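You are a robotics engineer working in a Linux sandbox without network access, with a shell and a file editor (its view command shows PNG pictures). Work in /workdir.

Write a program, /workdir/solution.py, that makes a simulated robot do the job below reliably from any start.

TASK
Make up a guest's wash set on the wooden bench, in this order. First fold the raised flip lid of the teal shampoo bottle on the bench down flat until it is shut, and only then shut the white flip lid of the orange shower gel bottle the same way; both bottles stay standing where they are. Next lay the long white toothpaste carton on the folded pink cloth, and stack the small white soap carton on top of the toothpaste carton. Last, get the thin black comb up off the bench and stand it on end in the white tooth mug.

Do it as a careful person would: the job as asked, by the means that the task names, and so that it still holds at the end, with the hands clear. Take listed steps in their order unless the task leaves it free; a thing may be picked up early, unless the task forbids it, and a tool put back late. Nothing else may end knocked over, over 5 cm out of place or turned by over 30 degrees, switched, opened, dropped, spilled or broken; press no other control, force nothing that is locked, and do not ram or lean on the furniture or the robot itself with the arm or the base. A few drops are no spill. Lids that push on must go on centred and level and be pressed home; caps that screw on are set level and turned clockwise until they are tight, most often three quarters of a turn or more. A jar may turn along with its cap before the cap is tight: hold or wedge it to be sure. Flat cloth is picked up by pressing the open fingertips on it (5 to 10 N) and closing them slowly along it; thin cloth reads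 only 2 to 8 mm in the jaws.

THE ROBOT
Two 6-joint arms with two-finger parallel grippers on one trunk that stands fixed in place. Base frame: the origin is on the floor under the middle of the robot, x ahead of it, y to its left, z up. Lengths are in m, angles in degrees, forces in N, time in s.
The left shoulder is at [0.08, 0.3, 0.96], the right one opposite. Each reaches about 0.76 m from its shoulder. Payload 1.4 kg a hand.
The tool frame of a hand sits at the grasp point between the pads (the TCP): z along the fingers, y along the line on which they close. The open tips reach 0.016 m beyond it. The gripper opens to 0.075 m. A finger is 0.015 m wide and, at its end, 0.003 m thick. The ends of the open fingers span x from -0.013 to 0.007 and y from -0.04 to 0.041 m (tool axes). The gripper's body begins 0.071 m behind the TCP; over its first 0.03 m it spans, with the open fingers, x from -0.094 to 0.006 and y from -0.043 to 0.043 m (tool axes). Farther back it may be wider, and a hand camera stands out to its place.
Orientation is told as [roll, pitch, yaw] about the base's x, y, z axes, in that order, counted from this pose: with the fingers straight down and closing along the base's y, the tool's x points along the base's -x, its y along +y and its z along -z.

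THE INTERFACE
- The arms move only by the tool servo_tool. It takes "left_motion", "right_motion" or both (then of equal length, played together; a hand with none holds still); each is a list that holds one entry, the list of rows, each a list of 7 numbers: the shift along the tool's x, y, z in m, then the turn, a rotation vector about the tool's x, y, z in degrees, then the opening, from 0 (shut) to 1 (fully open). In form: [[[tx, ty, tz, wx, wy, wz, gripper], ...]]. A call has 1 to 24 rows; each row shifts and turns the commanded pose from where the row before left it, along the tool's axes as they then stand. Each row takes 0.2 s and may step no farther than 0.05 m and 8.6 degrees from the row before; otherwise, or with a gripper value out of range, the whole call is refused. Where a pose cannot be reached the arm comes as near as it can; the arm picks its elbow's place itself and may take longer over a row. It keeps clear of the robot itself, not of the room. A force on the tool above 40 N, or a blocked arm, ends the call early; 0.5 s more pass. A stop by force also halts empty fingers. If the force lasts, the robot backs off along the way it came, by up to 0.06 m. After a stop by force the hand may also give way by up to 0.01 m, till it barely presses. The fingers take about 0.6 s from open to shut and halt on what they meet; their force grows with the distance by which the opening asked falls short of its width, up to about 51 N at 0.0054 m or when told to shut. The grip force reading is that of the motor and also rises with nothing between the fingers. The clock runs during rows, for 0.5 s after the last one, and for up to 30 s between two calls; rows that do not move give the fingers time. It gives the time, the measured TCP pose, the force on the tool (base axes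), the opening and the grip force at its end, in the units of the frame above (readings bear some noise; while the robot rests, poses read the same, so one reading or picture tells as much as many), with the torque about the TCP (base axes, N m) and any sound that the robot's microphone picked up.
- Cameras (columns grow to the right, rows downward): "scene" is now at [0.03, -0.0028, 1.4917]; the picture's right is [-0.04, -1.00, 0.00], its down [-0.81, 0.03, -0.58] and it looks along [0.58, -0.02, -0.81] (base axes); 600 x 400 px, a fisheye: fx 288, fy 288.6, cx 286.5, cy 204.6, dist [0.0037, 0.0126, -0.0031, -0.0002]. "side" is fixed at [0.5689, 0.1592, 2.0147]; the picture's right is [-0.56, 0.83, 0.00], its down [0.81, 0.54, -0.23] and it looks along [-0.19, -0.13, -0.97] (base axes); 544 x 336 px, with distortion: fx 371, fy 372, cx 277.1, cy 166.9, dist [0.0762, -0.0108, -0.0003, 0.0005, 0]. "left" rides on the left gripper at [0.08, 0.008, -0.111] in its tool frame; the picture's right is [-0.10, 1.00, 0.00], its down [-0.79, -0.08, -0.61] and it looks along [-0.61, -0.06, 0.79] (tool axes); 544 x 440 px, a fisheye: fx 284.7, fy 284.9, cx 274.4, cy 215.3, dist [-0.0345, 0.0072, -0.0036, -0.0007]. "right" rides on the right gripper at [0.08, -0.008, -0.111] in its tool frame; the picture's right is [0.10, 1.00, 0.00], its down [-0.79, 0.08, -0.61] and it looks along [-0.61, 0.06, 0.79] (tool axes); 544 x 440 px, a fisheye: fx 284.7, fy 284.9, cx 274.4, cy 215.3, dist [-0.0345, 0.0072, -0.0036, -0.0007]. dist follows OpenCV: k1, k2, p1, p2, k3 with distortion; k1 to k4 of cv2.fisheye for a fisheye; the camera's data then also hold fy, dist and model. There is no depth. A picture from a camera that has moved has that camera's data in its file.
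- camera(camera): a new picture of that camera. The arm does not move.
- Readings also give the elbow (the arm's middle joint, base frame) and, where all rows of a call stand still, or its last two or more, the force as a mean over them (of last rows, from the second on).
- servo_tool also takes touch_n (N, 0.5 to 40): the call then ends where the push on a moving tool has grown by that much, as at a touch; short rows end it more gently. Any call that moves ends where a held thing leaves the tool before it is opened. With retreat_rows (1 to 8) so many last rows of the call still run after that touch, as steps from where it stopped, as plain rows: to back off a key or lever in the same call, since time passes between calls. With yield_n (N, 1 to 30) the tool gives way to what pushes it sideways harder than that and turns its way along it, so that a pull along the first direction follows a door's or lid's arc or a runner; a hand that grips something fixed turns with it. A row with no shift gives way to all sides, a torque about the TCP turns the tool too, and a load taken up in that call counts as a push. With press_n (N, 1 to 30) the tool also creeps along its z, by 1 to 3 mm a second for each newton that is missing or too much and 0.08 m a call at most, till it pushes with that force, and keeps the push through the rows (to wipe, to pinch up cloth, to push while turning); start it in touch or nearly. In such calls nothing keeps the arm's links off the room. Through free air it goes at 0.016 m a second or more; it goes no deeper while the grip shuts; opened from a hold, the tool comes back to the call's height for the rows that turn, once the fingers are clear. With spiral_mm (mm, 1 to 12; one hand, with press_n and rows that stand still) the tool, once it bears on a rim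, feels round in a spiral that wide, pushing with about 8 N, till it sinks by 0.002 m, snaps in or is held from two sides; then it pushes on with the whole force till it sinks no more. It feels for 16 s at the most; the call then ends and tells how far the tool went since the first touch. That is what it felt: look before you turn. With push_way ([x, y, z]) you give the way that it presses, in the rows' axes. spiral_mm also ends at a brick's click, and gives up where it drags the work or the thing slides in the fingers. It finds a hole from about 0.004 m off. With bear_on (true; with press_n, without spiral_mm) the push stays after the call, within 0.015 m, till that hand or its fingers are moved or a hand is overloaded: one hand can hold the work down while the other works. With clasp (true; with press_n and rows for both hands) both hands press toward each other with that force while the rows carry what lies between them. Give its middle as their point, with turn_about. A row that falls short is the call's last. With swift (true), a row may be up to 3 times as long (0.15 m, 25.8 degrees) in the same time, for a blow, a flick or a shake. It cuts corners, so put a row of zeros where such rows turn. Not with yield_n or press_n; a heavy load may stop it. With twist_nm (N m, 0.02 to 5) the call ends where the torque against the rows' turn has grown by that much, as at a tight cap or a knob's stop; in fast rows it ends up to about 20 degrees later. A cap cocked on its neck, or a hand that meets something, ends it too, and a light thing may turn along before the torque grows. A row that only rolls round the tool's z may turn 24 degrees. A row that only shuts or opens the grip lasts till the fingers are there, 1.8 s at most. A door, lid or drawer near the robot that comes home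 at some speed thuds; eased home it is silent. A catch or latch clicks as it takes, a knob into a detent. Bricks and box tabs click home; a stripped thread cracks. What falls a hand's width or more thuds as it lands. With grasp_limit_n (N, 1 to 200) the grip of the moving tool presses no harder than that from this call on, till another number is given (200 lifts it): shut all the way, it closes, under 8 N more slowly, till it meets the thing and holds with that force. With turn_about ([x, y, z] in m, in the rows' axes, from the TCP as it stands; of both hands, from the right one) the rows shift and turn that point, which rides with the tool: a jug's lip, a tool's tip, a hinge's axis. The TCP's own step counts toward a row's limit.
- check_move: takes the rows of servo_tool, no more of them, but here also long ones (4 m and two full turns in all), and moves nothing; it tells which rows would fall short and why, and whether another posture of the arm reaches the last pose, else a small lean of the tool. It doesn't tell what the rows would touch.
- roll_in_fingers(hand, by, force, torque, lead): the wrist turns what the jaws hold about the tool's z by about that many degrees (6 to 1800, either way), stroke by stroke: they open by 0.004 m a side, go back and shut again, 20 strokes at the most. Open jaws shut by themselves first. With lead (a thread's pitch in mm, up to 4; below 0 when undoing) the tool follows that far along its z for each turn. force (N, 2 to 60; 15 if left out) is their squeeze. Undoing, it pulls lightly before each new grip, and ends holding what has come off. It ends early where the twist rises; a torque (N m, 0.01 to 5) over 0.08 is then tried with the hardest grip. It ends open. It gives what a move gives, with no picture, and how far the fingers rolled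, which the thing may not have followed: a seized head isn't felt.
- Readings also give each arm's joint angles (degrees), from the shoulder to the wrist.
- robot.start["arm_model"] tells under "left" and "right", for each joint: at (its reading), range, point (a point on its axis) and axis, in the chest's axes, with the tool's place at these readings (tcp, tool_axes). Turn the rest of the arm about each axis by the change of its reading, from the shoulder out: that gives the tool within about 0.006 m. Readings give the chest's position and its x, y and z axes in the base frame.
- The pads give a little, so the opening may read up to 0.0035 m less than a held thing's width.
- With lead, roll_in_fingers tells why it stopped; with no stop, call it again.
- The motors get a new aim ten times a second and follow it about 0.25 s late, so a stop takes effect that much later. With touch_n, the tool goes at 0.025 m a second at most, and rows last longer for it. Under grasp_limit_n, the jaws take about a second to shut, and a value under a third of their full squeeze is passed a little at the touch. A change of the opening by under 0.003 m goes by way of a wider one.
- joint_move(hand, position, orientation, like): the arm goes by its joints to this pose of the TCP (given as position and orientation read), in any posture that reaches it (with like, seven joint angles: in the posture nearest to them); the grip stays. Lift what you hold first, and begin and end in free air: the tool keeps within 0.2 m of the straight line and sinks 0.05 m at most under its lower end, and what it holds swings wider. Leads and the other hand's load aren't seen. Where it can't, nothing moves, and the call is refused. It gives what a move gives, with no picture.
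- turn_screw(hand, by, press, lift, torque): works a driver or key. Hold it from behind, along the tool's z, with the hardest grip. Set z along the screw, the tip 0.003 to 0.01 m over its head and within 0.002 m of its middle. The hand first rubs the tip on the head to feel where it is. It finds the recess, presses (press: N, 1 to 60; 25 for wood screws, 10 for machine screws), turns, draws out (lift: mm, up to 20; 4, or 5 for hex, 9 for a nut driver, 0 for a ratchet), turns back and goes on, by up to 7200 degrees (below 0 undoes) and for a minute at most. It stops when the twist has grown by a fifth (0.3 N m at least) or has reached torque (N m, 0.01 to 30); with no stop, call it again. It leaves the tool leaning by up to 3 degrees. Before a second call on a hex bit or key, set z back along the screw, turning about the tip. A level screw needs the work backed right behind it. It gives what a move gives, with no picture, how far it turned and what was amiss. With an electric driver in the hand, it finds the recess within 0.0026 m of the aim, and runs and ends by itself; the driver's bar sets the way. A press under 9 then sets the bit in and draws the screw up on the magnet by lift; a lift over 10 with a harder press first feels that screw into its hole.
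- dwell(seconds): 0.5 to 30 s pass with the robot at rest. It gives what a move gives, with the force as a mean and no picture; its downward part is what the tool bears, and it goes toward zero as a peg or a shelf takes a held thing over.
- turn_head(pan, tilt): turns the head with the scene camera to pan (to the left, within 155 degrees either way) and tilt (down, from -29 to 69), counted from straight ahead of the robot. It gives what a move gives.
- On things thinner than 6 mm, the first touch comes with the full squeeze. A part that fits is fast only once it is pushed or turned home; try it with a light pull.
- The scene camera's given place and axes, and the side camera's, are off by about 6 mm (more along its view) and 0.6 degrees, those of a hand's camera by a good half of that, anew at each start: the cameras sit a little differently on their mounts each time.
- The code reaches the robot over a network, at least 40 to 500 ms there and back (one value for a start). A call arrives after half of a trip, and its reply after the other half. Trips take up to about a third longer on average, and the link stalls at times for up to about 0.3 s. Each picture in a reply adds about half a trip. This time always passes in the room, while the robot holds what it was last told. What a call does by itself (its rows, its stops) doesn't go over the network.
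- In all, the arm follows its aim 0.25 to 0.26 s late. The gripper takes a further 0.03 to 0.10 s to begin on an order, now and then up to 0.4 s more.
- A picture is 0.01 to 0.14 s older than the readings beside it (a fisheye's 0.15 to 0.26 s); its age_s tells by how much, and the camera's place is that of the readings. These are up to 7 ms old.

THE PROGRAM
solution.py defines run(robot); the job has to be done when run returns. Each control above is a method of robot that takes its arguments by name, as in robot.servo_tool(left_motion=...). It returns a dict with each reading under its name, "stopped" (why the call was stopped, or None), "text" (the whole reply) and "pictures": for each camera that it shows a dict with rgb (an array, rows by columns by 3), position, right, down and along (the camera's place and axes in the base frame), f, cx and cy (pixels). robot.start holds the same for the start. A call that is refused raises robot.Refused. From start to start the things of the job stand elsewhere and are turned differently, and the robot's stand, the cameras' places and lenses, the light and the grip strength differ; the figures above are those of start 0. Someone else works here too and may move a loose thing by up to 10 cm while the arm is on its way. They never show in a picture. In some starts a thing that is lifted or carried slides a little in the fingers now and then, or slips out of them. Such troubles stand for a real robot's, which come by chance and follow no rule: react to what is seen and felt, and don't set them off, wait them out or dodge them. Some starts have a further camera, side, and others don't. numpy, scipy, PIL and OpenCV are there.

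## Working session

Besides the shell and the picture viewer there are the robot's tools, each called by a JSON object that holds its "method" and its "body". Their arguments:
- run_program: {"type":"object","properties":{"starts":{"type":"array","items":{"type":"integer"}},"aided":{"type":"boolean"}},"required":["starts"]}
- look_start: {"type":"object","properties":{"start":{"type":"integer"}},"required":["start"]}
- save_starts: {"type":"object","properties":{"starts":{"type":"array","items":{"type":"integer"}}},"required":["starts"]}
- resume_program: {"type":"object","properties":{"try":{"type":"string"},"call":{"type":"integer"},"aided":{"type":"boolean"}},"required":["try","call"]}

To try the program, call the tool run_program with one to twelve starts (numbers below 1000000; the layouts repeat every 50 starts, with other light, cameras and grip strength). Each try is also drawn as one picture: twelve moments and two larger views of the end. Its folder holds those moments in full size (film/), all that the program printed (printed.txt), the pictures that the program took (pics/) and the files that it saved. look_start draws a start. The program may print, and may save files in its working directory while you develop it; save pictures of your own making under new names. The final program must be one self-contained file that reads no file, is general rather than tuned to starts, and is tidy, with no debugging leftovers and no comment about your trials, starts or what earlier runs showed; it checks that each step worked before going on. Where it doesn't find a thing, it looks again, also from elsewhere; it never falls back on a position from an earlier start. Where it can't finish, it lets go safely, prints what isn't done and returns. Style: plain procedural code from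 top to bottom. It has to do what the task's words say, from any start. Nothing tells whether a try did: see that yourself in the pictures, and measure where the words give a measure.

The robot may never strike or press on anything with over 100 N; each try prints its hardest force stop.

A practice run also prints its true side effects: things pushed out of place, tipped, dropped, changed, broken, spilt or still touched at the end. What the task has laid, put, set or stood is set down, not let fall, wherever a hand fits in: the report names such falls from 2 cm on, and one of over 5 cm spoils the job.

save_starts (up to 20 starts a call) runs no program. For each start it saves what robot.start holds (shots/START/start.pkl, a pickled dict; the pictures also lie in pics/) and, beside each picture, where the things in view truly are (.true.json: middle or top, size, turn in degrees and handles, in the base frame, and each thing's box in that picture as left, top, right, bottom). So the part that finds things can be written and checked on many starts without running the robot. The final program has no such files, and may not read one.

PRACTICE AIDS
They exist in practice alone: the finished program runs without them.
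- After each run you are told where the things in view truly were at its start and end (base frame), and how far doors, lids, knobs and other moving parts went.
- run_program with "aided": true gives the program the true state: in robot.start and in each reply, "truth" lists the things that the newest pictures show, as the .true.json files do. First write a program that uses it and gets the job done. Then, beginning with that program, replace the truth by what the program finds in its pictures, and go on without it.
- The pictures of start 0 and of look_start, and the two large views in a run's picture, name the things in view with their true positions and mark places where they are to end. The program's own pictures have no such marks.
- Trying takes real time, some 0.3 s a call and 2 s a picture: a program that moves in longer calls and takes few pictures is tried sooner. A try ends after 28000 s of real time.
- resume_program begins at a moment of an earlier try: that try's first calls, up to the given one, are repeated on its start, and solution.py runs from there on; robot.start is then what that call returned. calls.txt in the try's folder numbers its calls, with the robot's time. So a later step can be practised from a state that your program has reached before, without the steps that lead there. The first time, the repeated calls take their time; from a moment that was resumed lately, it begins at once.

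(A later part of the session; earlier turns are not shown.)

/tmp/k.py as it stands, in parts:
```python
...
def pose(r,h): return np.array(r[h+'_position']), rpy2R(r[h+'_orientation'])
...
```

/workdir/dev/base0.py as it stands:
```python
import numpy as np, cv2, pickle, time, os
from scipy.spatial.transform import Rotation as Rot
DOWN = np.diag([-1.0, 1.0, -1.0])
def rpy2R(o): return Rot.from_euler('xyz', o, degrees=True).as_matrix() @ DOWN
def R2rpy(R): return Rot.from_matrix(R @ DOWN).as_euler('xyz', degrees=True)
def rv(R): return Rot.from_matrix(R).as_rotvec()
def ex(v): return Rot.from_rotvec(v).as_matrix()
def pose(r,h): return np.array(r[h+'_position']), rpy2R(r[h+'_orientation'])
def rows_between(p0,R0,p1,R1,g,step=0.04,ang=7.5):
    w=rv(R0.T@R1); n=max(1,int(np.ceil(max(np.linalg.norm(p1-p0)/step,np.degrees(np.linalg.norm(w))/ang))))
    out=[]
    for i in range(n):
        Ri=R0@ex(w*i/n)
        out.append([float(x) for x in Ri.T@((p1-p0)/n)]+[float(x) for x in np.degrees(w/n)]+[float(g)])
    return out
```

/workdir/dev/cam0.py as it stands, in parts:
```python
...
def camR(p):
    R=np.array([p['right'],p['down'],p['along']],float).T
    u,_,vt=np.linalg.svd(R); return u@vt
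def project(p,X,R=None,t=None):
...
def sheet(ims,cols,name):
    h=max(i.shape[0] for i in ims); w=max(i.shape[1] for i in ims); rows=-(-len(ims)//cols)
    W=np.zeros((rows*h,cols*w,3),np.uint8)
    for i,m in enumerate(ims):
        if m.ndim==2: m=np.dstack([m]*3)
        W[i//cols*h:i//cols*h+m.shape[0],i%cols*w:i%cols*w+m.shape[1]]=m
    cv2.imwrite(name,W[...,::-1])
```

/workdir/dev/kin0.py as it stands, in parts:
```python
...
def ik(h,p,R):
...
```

View /workdir/view/a.png

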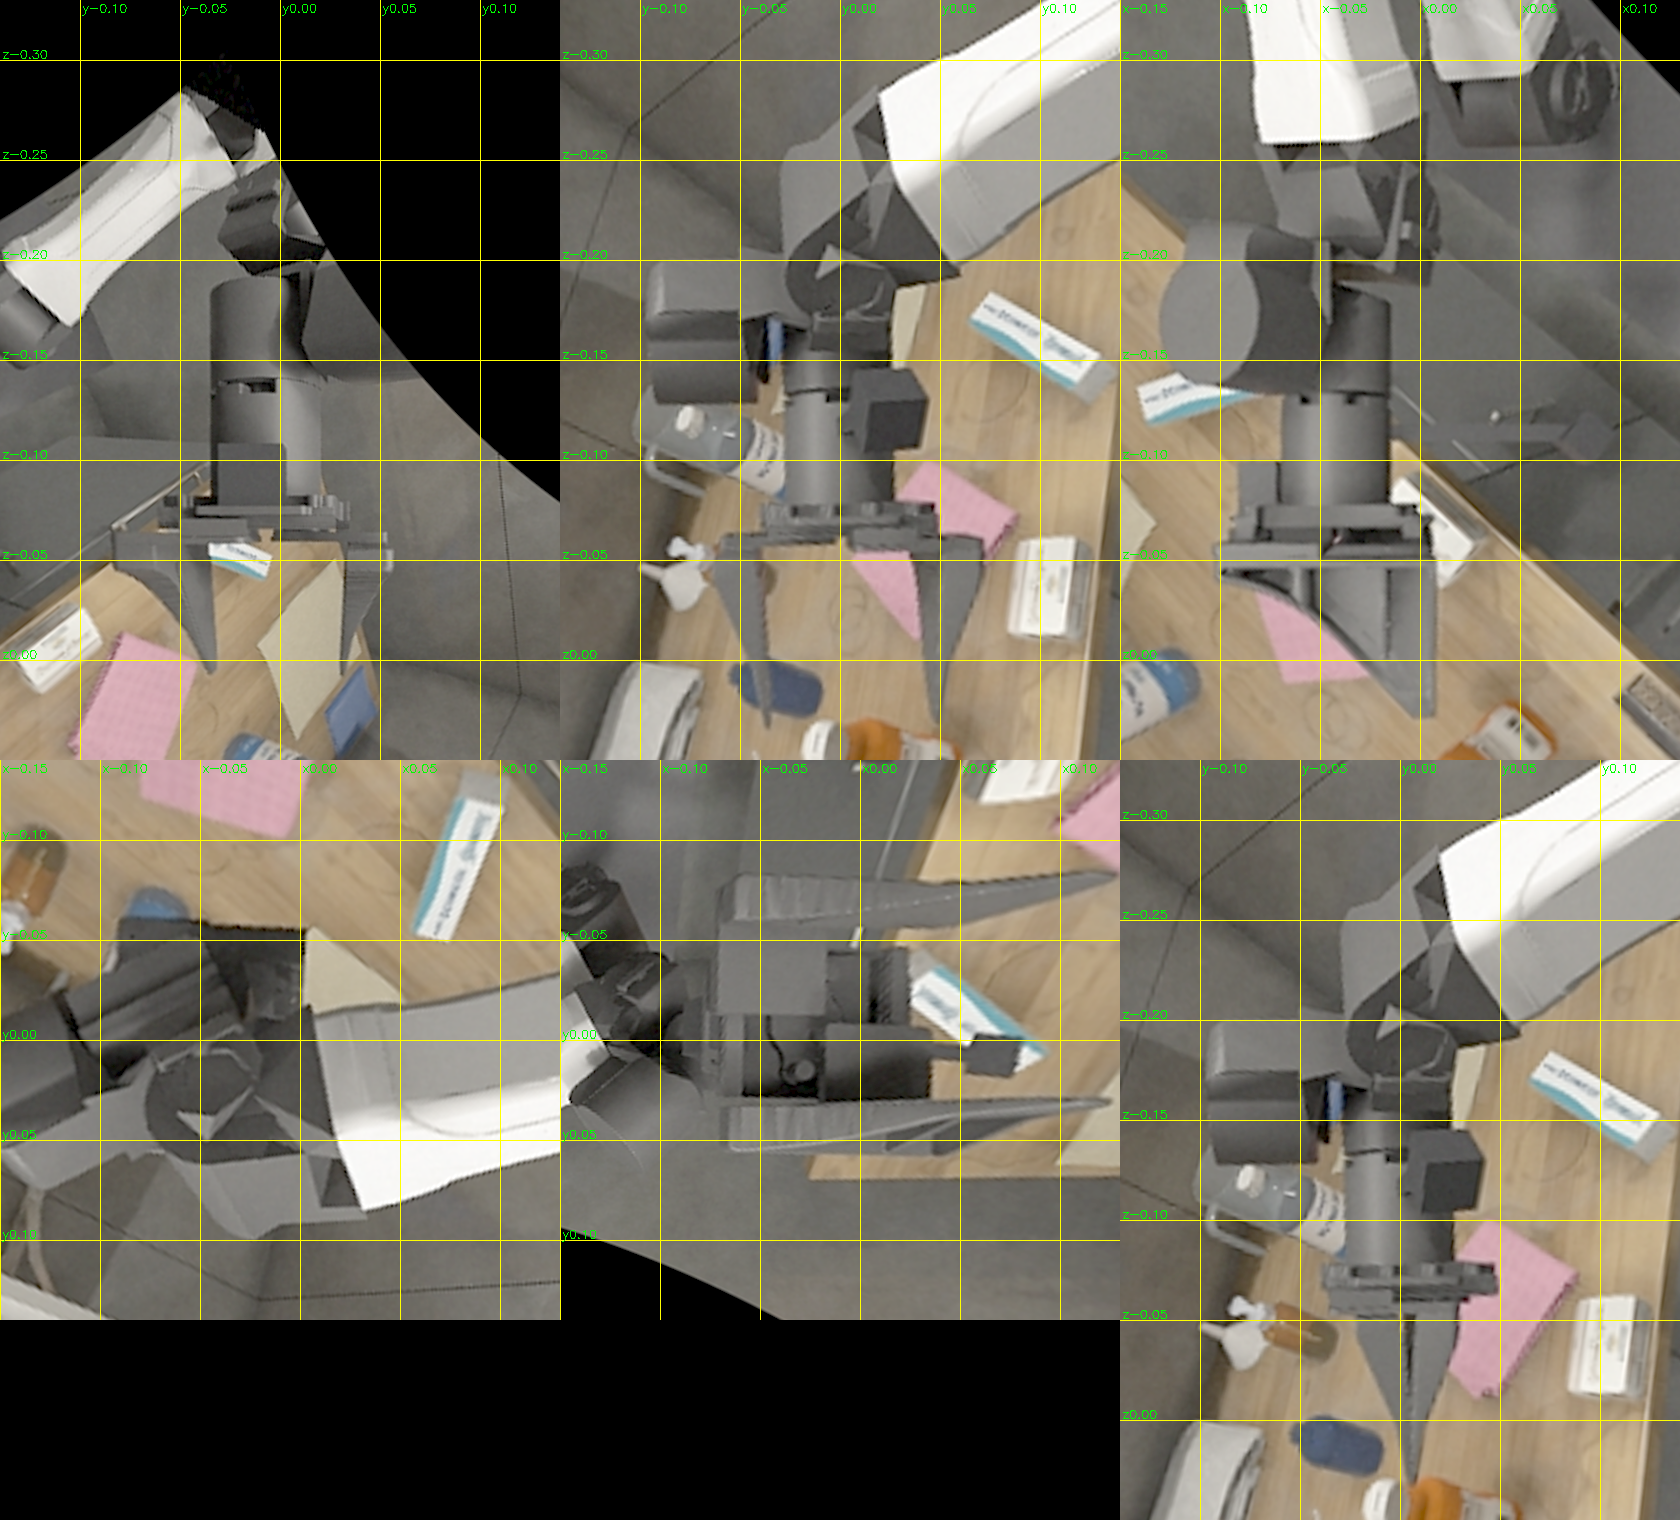

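```bash
cd /workdir; cat dev/base0.py dev/kin0.py > dev/k.py; cat > dev/t4.py <<'E'
import sys; sys.path.insert(0,'dev')
from k import *
np.set_printoptions(suppress=True,linewidth=200)
M=pickle.load(open(sys.argv[1]+'/log.pkl','rb'))['moves']
for h in M:
    prev=None
    for cmd,r in M[h][int(sys.argv[2]):int(sys.argv[3])]:
        qc=ik(h,*cmd); qm=ik(h,*pose(r,h))
        if prev is not None: print(h[0],'dq',' '.join('%6.1f'%v for v in np.degrees(qc-prev)),' err',' '.join('%5.2f'%v for v in np.degrees(qm-qc)),((pose(r,h)[0]-cmd[0])*1000).round(0))
        prev=qc
E
python3 dev/t4.py runs/004_start0 10 42 | cut -c1-120
```

```text
l dq  -57.5   25.0  -18.1   -5.2  -12.2  -67.0  err -0.11  1.05 -1.92  0.67  0.63 -0.04 [ 6. -1.  2.]
l dq   -5.1  -20.9   21.3  -13.6   22.1   81.6  err  0.13  0.67 -0.49  0.38 -0.19 -0.35 [ 1.  1. -1.]
l dq  -10.4   44.9  -73.5   21.6  -12.4   19.4  err  0.12 -1.42  2.31 -1.25  0.29 -0.28 [-1.  0.  2.]
l dq    0.0    2.8   -5.3    2.5    0.0    0.0  err  0.03 -2.69  4.36 -2.65  0.23 -0.40 [-1. -1.  4.]Traceback (most recent call last):
  File "/workdir/dev/t4.py", line 9, in <module>
    if prev is not None: print(h[0],'dq',' '.join('%6.1f'%v for v in np.degrees(qc-prev)),' err',' '.join('%5.2f'%v for v in np.degrees(qm-qc)),((pose(r,h)[0]-cmd[0])*1000).round(0))
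                                                                                ~~^~~~~
TypeError: unsupported operand type(s) for -: 'NoneType' and 'float'
```

```bash
cd /workdir; sed -i 's/if prev is not None: print/if prev is not None and qc is not None: print/' dev/t4.py; python3 dev/t4.py runs/004_start0 2 42 | cut -c1-120 | grep '^r'; python3 dev/t4.py runs/004_start0 13 36 | cut -c1-120 | grep '^l'
```

```text
r dq    5.1    1.5    2.8    1.8    3.5    5.6  err  0.23 -0.36 -0.29 -0.31 -0.02 -0.18 [2. 2. 3.]
r dq  -23.7   16.2  -29.1   20.8  -10.1   43.8  err  0.26 -0.29  0.21 -0.48  0.39 -0.13 [1. 0. 1.]
r dq   -0.1    0.7   -0.9    0.2   -0.0   -0.1  err  0.23 -0.31  0.17 -0.43  0.40 -0.07 [1. 0. 1.]
r dq   -0.1    0.7   -0.9    0.2   -0.0   -0.1  err  0.31 -0.49  0.55 -0.62  0.42  0.01 [0. 1. 0.]
r dq   -0.1    0.7   -0.9    0.2   -0.0   -0.1  err  0.23 -0.62  0.79 -0.64  0.41  0.03 [-1.  0. -0.]
r dq   -0.1    0.7   -0.9    0.2   -0.0   -0.1  err  0.16 -0.43  0.40 -0.55  0.42  0.06 [ 1. -0.  1.]
r dq    0.1   -0.7    0.9   -0.2    0.0    0.1  err  0.11  0.28 -0.24 -0.22  0.36  0.02 [ 2. -0. -1.]
r dq    0.1   -0.7    0.9   -0.2    0.0    0.1  err  0.07  0.83 -0.45  0.04  0.27 -0.01 [ 2. -0. -3.]
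r dq    0.1   -0.7    0.9   -0.2    0.0    0.1  err -0.01  0.84 -0.37  0.25  0.22 -0.08 [ 1. -1. -3.]
r dq    0.1   -0.7    0.9   -0.2    0.0    0.1  err -0.01  0.64 -0.28  0.37  0.20 -0.18 [ 0. -1. -2.]
r dq    0.5    0.1   -0.1    0.0    0.1    0.5  err -0.29  0.56 -0.18  0.36  0.15 -0.46 [ 0. -2. -2.]
r dq    0.5    0.1   -0.1    0.0    0.1    0.5  err -0.39  0.55 -0.03  0.20  0.05 -0.45 [ 0. -3. -3.]
r dq    0.5    0.1   -0.1    0.0    0.1    0.5  err -0.32  0.40  0.14  0.18  0.04 -0.48 [-0. -2. -3.]
r dq    0.5    0.1   -0.1    0.0    0.1    0.5  err -0.39  0.25  0.33  0.12 -0.06 -0.45 [-1. -3. -3.]
r dq    0.0    0.1   -0.9    0.7    0.0    0.0  err -0.38  0.07  0.32 -0.20 -0.08 -0.45 [ 0. -2. -2.]
r dq    0.0    0.2   -0.9    0.7    0.0    0.0  err -0.39 -0.01  0.36 -0.27 -0.06 -0.46 [ 0. -2. -2.]
r dq    0.0    0.2   -0.9    0.7    0.0    0.0  err -0.38 -0.13  0.09 -0.29 -0.09 -0.46 [ 1. -2.  0.]
r dq    0.0    0.2   -0.9    0.8    0.0    0.0  err -0.30 -0.22  0.49 -0.48  0.00 -0.39 [ 1. -2. -1.]
r dq    0.0   -0.2    0.9   -0.8    0.0    0.0  err -0.34 -0.01 -0.45  0.24 -0.10 -0.42 [ 1. -2.  2.]
r dq    0.0   -0.2    0.9   -0.7    0.0    0.0  err -0.33  0.15 -0.53  0.38 -0.05 -0.51 [ 1. -2.  1.]
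r dq    0.0   -0.2    0.9   -0.7    0.0    0.0  err -0.36  0.30 -0.35  0.24 -0.09 -0.53 [ 1. -2. -0.]
r dq    0.0   -0.1    0.9   -0.7    0.0    0.0  err -0.42  0.38 -0.26  0.36 -0.13 -0.48 [ 0. -2. -1.]
r dq   -5.8  -12.5    5.5   -4.2    3.5   33.8  err  0.29  0.30  0.14 -0.03 -0.20 -0.39 [-0.  2. -2.]
r dq   22.2   16.9   -8.7    5.8   -1.3  -21.6  err  0.03 -0.11 -0.20  0.05  0.32  0.41 [ 1. -0.  1.]
r dq  -23.6  -17.6   30.4  -15.4   -2.3  -93.4  err  0.46  0.20 -0.08  0.29  0.51  0.45 [-1.  1. -0.]
r dq   22.3   10.1  -14.0    8.6   20.3   74.2  err -0.13 -0.19  0.46 -0.50 -0.34 -0.30 [-0.  0. -1.]
r dq  -10.3   -4.4    0.6   -1.9  -27.4  -12.0  err  0.43  0.68 -0.49  0.41  0.54  0.64 [ 0.  1. -1.]
r dq    1.8  -13.9   13.6  -19.6    3.6   36.0  err -0.11  0.49 -0.48  0.44 -0.39 -0.27 [ 0.  0. -0.]
r dq    7.4    8.8   -4.4    8.7   22.0  -23.5  err -0.22 -0.47  0.40 -0.13 -0.51  0.17 [-1. -0.  0.]
r dq    3.9   14.8   -7.0   12.0   -2.6   14.9  err -0.47 -0.44 -0.01 -0.08  0.33 -0.49 [ 2. -3.  2.]
r dq  -39.7  -17.3   17.3  -15.9  -23.5  -74.9  err  0.64  0.46 -0.35  0.23  0.55  0.60 [ 1.  2. -1.]
r dq   41.6    1.6   -6.4    0.2   -0.1   80.3  err -0.34 -0.44  1.48 -0.87 -0.09 -0.56 [-2. -3. -5.]
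r dq    7.3    0.9    1.4    0.8   24.1  -31.1  err -0.08 -0.25  0.08 -0.22 -0.50  0.35 [-0.  1.  0.]
r dq -107.2   -2.3   -7.4   13.7  -14.9    7.2  err -0.02  0.23  1.08 -0.71  0.32 -0.51 [-2.  1. -6.]
l dq    0.0    2.8   -5.3    2.5    0.0    0.0  err  0.03 -2.69  4.36 -2.65  0.23 -0.40 [-1. -1.  4.]
l dq   -0.0   -2.8    5.3   -2.5   -0.0   -0.0  err  0.04 -1.60  4.61 -1.91  0.28 -0.21 [-4. -0. -8.]
l dq    0.4   -0.1    0.2   -0.1    0.2    0.3  err -0.06 -2.34  6.01 -2.62  0.19 -0.20 [-5. -1. -8.]
l dq    0.4   -0.1    0.2   -0.1    0.2    0.3  err -0.11 -2.19  5.71 -2.59 -0.01 -0.24 [-4. -1. -8.]
l dq    0.4   -0.1    0.2   -0.1    0.2    0.3  err -0.13 -2.03  5.49 -2.51 -0.16 -0.23 [-4. -1. -8.]
l dq    0.4   -0.1    0.2   -0.1    0.2    0.3  err -0.18 -2.25  5.56 -2.68 -0.27 -0.23 [-4. -1. -6.]
l dq    0.0    1.2   -3.1    1.9    0.0    0.0  err -0.23 -3.38  6.15 -3.44 -0.35 -0.28 [-2. -1.  2.]
l dq    0.0    1.8   -4.2    2.4    0.0    0.0  err -0.18 -4.97  8.89 -4.81 -0.30 -0.30 [-3. -1.  3.]
l dq    0.0   -1.8    4.2   -2.4    0.0    0.0  err -0.29 -1.83  5.12 -2.18 -0.35 -0.31 [-4. -2. -8.]
l dq    0.0   -1.2    3.1   -1.9    0.0    0.0  err -0.23 -2.04  5.37 -2.36 -0.35 -0.28 [-4. -1. -8.]
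l dq  -27.1  -55.4   78.3   -4.0   -8.8   15.8  err -0.07 -0.81  0.74  0.32  0.52 -0.57 [-5.  1. -1.]
l dq   30.9   14.3  -12.4    8.1   14.4  -89.6  err -0.04 -1.45  1.82 -0.84 -0.33  0.51 [-5.  1. -1.]
```

```bash
cd /workdir; cat > dev/t5.py <<'E'
import sys,json; sys.path.insert(0,'dev')
from cam0 import *
np.set_printoptions(suppress=True,precision=2,linewidth=200)
def rot(y): return Rot.from_euler('z',y,degrees=True).as_matrix()
out={}
for s in range(40):
    d=pickle.load(open(f'shots/{s}/start.pkl','rb'))
    for cam in ('scene',):
        p=d['pictures'][cam]; T={t['name']:t for t in json.load(open(f'shots/{s}/pics/000_{cam}.true.json'))['things']}
        im=np.log(cv2.GaussianBlur(p['rgb'].astype(np.float32),(0,0),.8)+4)
        F=np.dstack([im[...,0]-im[...,1],im[...,2]-im[...,1],im.mean(2)])
        def get(X):
            uv=np.round(project(p,X)).astype(int); ok=(uv[:,0]>=0)&(uv[:,0]<600)&(uv[:,1]>=0)&(uv[:,1]<400); return F[uv[ok,1],uv[ok,0]]
        bx,by=T['shampoo bottle']['centre'][:2]
        g=np.stack(np.meshgrid(np.linspace(-.12,.3,30),np.linspace(-.1,.3,30),[.85]),-1).reshape(-1,3)+[bx,by,0]
        w=np.median(get(g),0); out.setdefault('wood',[]).append(w)
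        u=np.stack(np.meshgrid(np.linspace(-.3,.3,7),np.linspace(-.3,.3,7),[.5]),-1).reshape(-1,3)
        for n in ('soap box','folded cleaning cloth','comb','toothpaste box'):
            if n in T: t=T[n]; out.setdefault(n,[]).append(np.median(get((u*t['size'])@rot(t['yaw']).T+t['centre']),0)-w)
        for n,z,r in (('shampoo bottle',.98,.022),('shower gel bottle',.965,.021),('tooth mug',.89,.03)):
            if n in T: t=T[n]; out.setdefault(n,[]).append(np.median(get(np.array([[t['centre'][0]-r,t['centre'][1]+y,z+dz] for y in(-.01,0,.01) for dz in (-.005,0,.005)])),0)-w)
        out.setdefault('floor',[]).append(np.median(get(g*[0,1,0]+[bx-.25,0,0]),0)-w)
for n,v in out.items(): print(n,len(v),np.percentile(v,[0,10,50,90,100],axis=0).T.tolist().__repr__() and np.percentile(v,[0,10,50,90,100],axis=0).T.ravel())
L=pickle.load(open('runs/004_start0/log.pkl','rb'))['pics']
H=[e for e in L if e['tag']=='hand']
sheet([H[i]['pic']['rgb'] for i in (0,3,5,6,9,12,14,17,18,20,24,27)],4,'view/a.png')
E
python3 dev/t5.py
```

```text
wood 40 [-0.02  0.1   0.16  0.21  0.22 -0.35 -0.31 -0.26 -0.2  -0.15  4.58  4.65  4.74  4.86  5.07]
soap box 40 [-0.2  -0.17 -0.15 -0.13 -0.12  0.18  0.21  0.23  0.25  0.26  0.31  0.6   0.69  0.73  0.76]
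folded cleaning cloth 40 [0.14 0.19 0.2  0.2  0.2  0.35 0.37 0.38 0.4  0.4  0.27 0.33 0.36 0.38 0.41]
comb 40 [-0.13 -0.1  -0.09 -0.05 -0.02  0.02  0.08  0.15  0.18  0.22 -0.62 -0.44 -0.29 -0.17 -0.07]
toothpaste box 40 [-0.26 -0.23 -0.18 -0.13 -0.1   0.19  0.21  0.25  0.29  0.3  -1.54 -1.31 -0.81  0.49  0.62]
shampoo bottle 40 [-1.43 -1.29 -1.11 -0.59 -0.17  0.18  0.2   0.23  0.24  0.27 -1.01 -0.97 -0.89 -0.62 -0.14]
shower gel bottle 40 [-0.03  0.46  0.52  0.54  0.55 -1.21 -1.17 -1.06 -0.71  0.09 -0.95 -0.89 -0.77 -0.67 -0.21]
tooth mug 40 [-1.47 -0.65 -0.16 -0.1  -0.   -0.    0.1   0.2   0.25  0.27 -1.45 -1.13 -0.64 -0.05  0.  ]
floor 40 [nan nan nan nan nan nan nan nan nan nan nan nan nan nan nan]
numpy/_core/fromnumeric.py:3860: RuntimeWarning: Mean of empty slice.
  return _methods._mean(a, axis=axis, dtype=dtype,
numpy/_core/_methods.py:136: RuntimeWarning: invalid value encountered in divide
  ret = um.true_divide(
```

View /workdir/view/a.png

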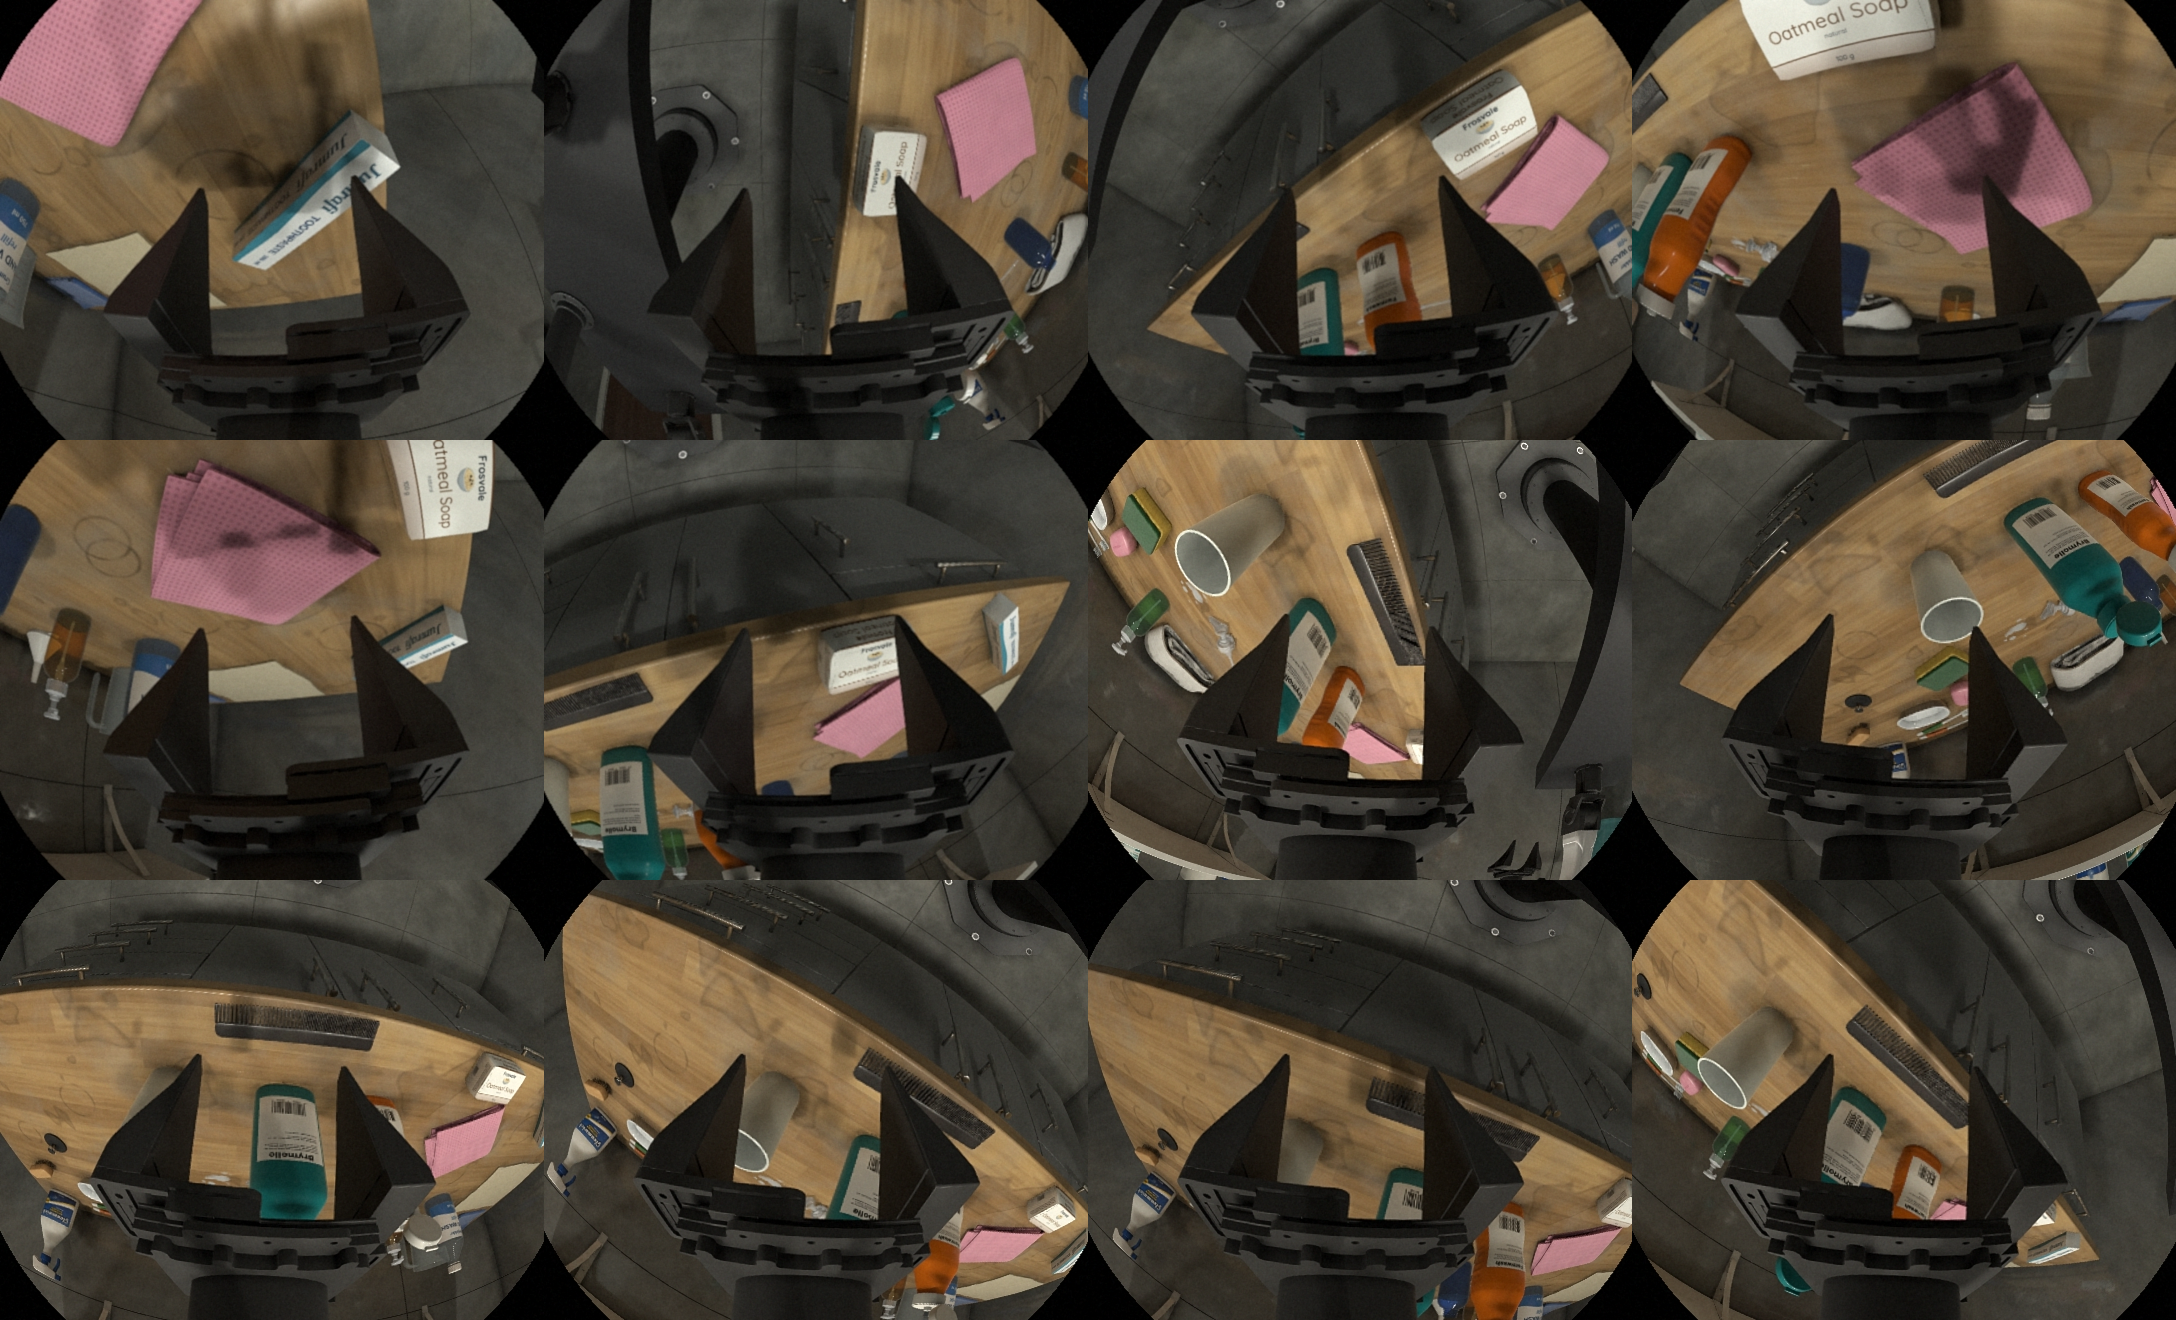

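```bash
cd /workdir; cat > dev/vis0.py <<'E'
from cam0 import *
from k import *
from scipy.spatial import ConvexHull
def step(x,a,b): return np.clip((x-a)/(b-a),0,1)
def rays(p):
    H,W=p['rgb'].shape[:2]; u,v=np.meshgrid(np.arange(W),np.arange(H))
    x=(u-p['cx'])/p['f']; y=(v-p['cy'])/p['fy']; rd=np.hypot(x,y)+1e-9; k=p['dist']
    th=np.linspace(0,1.5,400); t2=th*th
    if p['model']=='fisheye': th=np.interp(rd,th*(1+t2*(k[0]+t2*(k[1]+t2*(k[2]+t2*k[3])))),th)
    else: th=np.arctan(np.interp(rd,th*(1+t2*(k[0]+t2*(k[1]+t2*k[4]))),th))
    return np.dstack([x/rd*np.sin(th),y/rd*np.sin(th),np.cos(th)])
def colours(p):
    im=np.log(cv2.GaussianBlur(p['rgb'].astype(np.float32),(0,0),.7)+6)
    uv=np.dstack([im[...,0]-im[...,1],im[...,2]-im[...,1]]); L=im.mean(2)
    lit=L>np.log(28); c=uv[lit][::7]
    def mode(c,m):
        for r in (.25,.15,.1,.07,.07): m=np.median(c[np.linalg.norm(c-m,axis=1)<r],0)
        return m
    d=rays(p)@camR(p).T; X=np.array(p['position'])+d*((.85-p['position'][2])/np.minimum(d[...,2:],-1e-3))
    on=(X[...,0]>.4)&(X[...,0]<1.0)&(abs(X[...,1])<.5)&lit&(L>np.log(60))
    warm=uv[...,0]-uv[...,1]
    sel=on&(warm>np.percentile(warm[on],35))
    wood=mode(uv[sel],np.median(uv[sel],0))
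    g=c[((c-wood)@[1,-1]<-.25)&((c-wood)@[1,-1]>-1)&(abs((c-wood)@[1,.6])<.2)]
    grey=mode(g,np.median(g,0))
    Lw=np.median(L[sel&(np.linalg.norm(uv-wood,axis=2)<.08)])
    a=wood-grey; n=a@a
    s=(uv-grey)@a/n; t=(uv-grey)@np.array([-a[1],a[0]])/n
    return s.astype(np.float32),t.astype(np.float32),(L-Lw).astype(np.float32),(wood,grey,Lw)
if __name__=='__main__':
    np.set_printoptions(suppress=True,precision=2,linewidth=200)
    L=pickle.load(open('runs/004_start0/log.pkl','rb'))['pics']
    H=[e['pic'] for e in L if e['tag']=='hand']
    P=[H[i] for i in (0,5,14,17)]+[L[0]['pic']]
    ims=[]
    for p in P:
        s,t,l,info=colours(p); print(info)
        ims+=[p['rgb'],(np.clip(s*100+80,0,255)).astype(np.uint8),np.clip(t*120+128,0,255).astype(np.uint8)]
    sheet([cv2.resize(i,None,fx=.8,fy=.8,interpolation=cv2.INTER_AREA) for i in ims],3,'view/a.png')
    for s_ in range(0,40,4):
        d=pickle.load(open(f'shots/{s_}/start.pkl','rb'))
        for c in ('scene','left'):
            try: w,g,l=colours(d['pictures'][c])[3]; print(s_,c,w-g,g,round(float(np.exp(l))),end=' | ')
            except Exception as e: print('x',end='')
        print()
E
python3 dev/vis0.py
```

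```text
(array([ 0.2 , -0.37], dtype=float32), array([ 0.01, -0.1 ], dtype=float32), np.float32(4.475502))
(array([ 0.2 , -0.37], dtype=float32), array([-0.  , -0.09], dtype=float32), np.float32(4.676893))
(array([ 0.21, -0.38], dtype=float32), array([ 0.02, -0.1 ], dtype=float32), np.float32(4.8379445))
(array([ 0.22, -0.39], dtype=float32), array([ 0.03, -0.12], dtype=float32), np.float32(4.6682625))
(array([ 0.22, -0.36], dtype=float32), array([ 0.02, -0.08], dtype=float32), np.float32(4.649227))
0 scene [ 0.19 -0.28] [ 0.02 -0.08] 104 | 0 left [ 0.2  -0.28] [-0.   -0.09] 92 | 
4 scene [ 0.17 -0.25] [ 0.02 -0.05] 122 | 4 left [ 0.2  -0.29] [-0.03 -0.01] 92 | 
8 scene [ 0.19 -0.28] [-0.03 -0.05] 117 | 8 left [ 0.2  -0.29] [-0.03 -0.08] 92 | 
12 scene [ 0.18 -0.26] [ 0.02 -0.06] 121 | 12 left [ 0.19 -0.29] [-0.04 -0.02] 125 | 
16 scene [ 0.2  -0.29] [-0.03 -0.02] 96 | 16 left [ 0.2  -0.28] [-0.06 -0.01] 99 | 
20 scene [ 0.18 -0.27] [ 0.05 -0.06] 134 | 20 left [ 0.19 -0.29] [-0.   -0.04] 112 | 
24 scene [ 0.2  -0.28] [-0.03  0.02] 111 | 24 left [ 0.2  -0.29] [-0.03  0.03] 103 | 
28 scene [ 0.18 -0.28] [-0.13  0.01] 129 | 28 left [ 0.19 -0.29] [-0.06 -0.03] 130 | 
32 scene [ 0.19 -0.27] [-0.06 -0.02] 119 | 32 left [ 0.2  -0.29] [-0.08 -0.01] 103 | 
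36 scene [ 0.19 -0.27] [ 0.   -0.08] 104 | 36 left [ 0.2  -0.29] [ 0.01 -0.1 ] 118 | 
```

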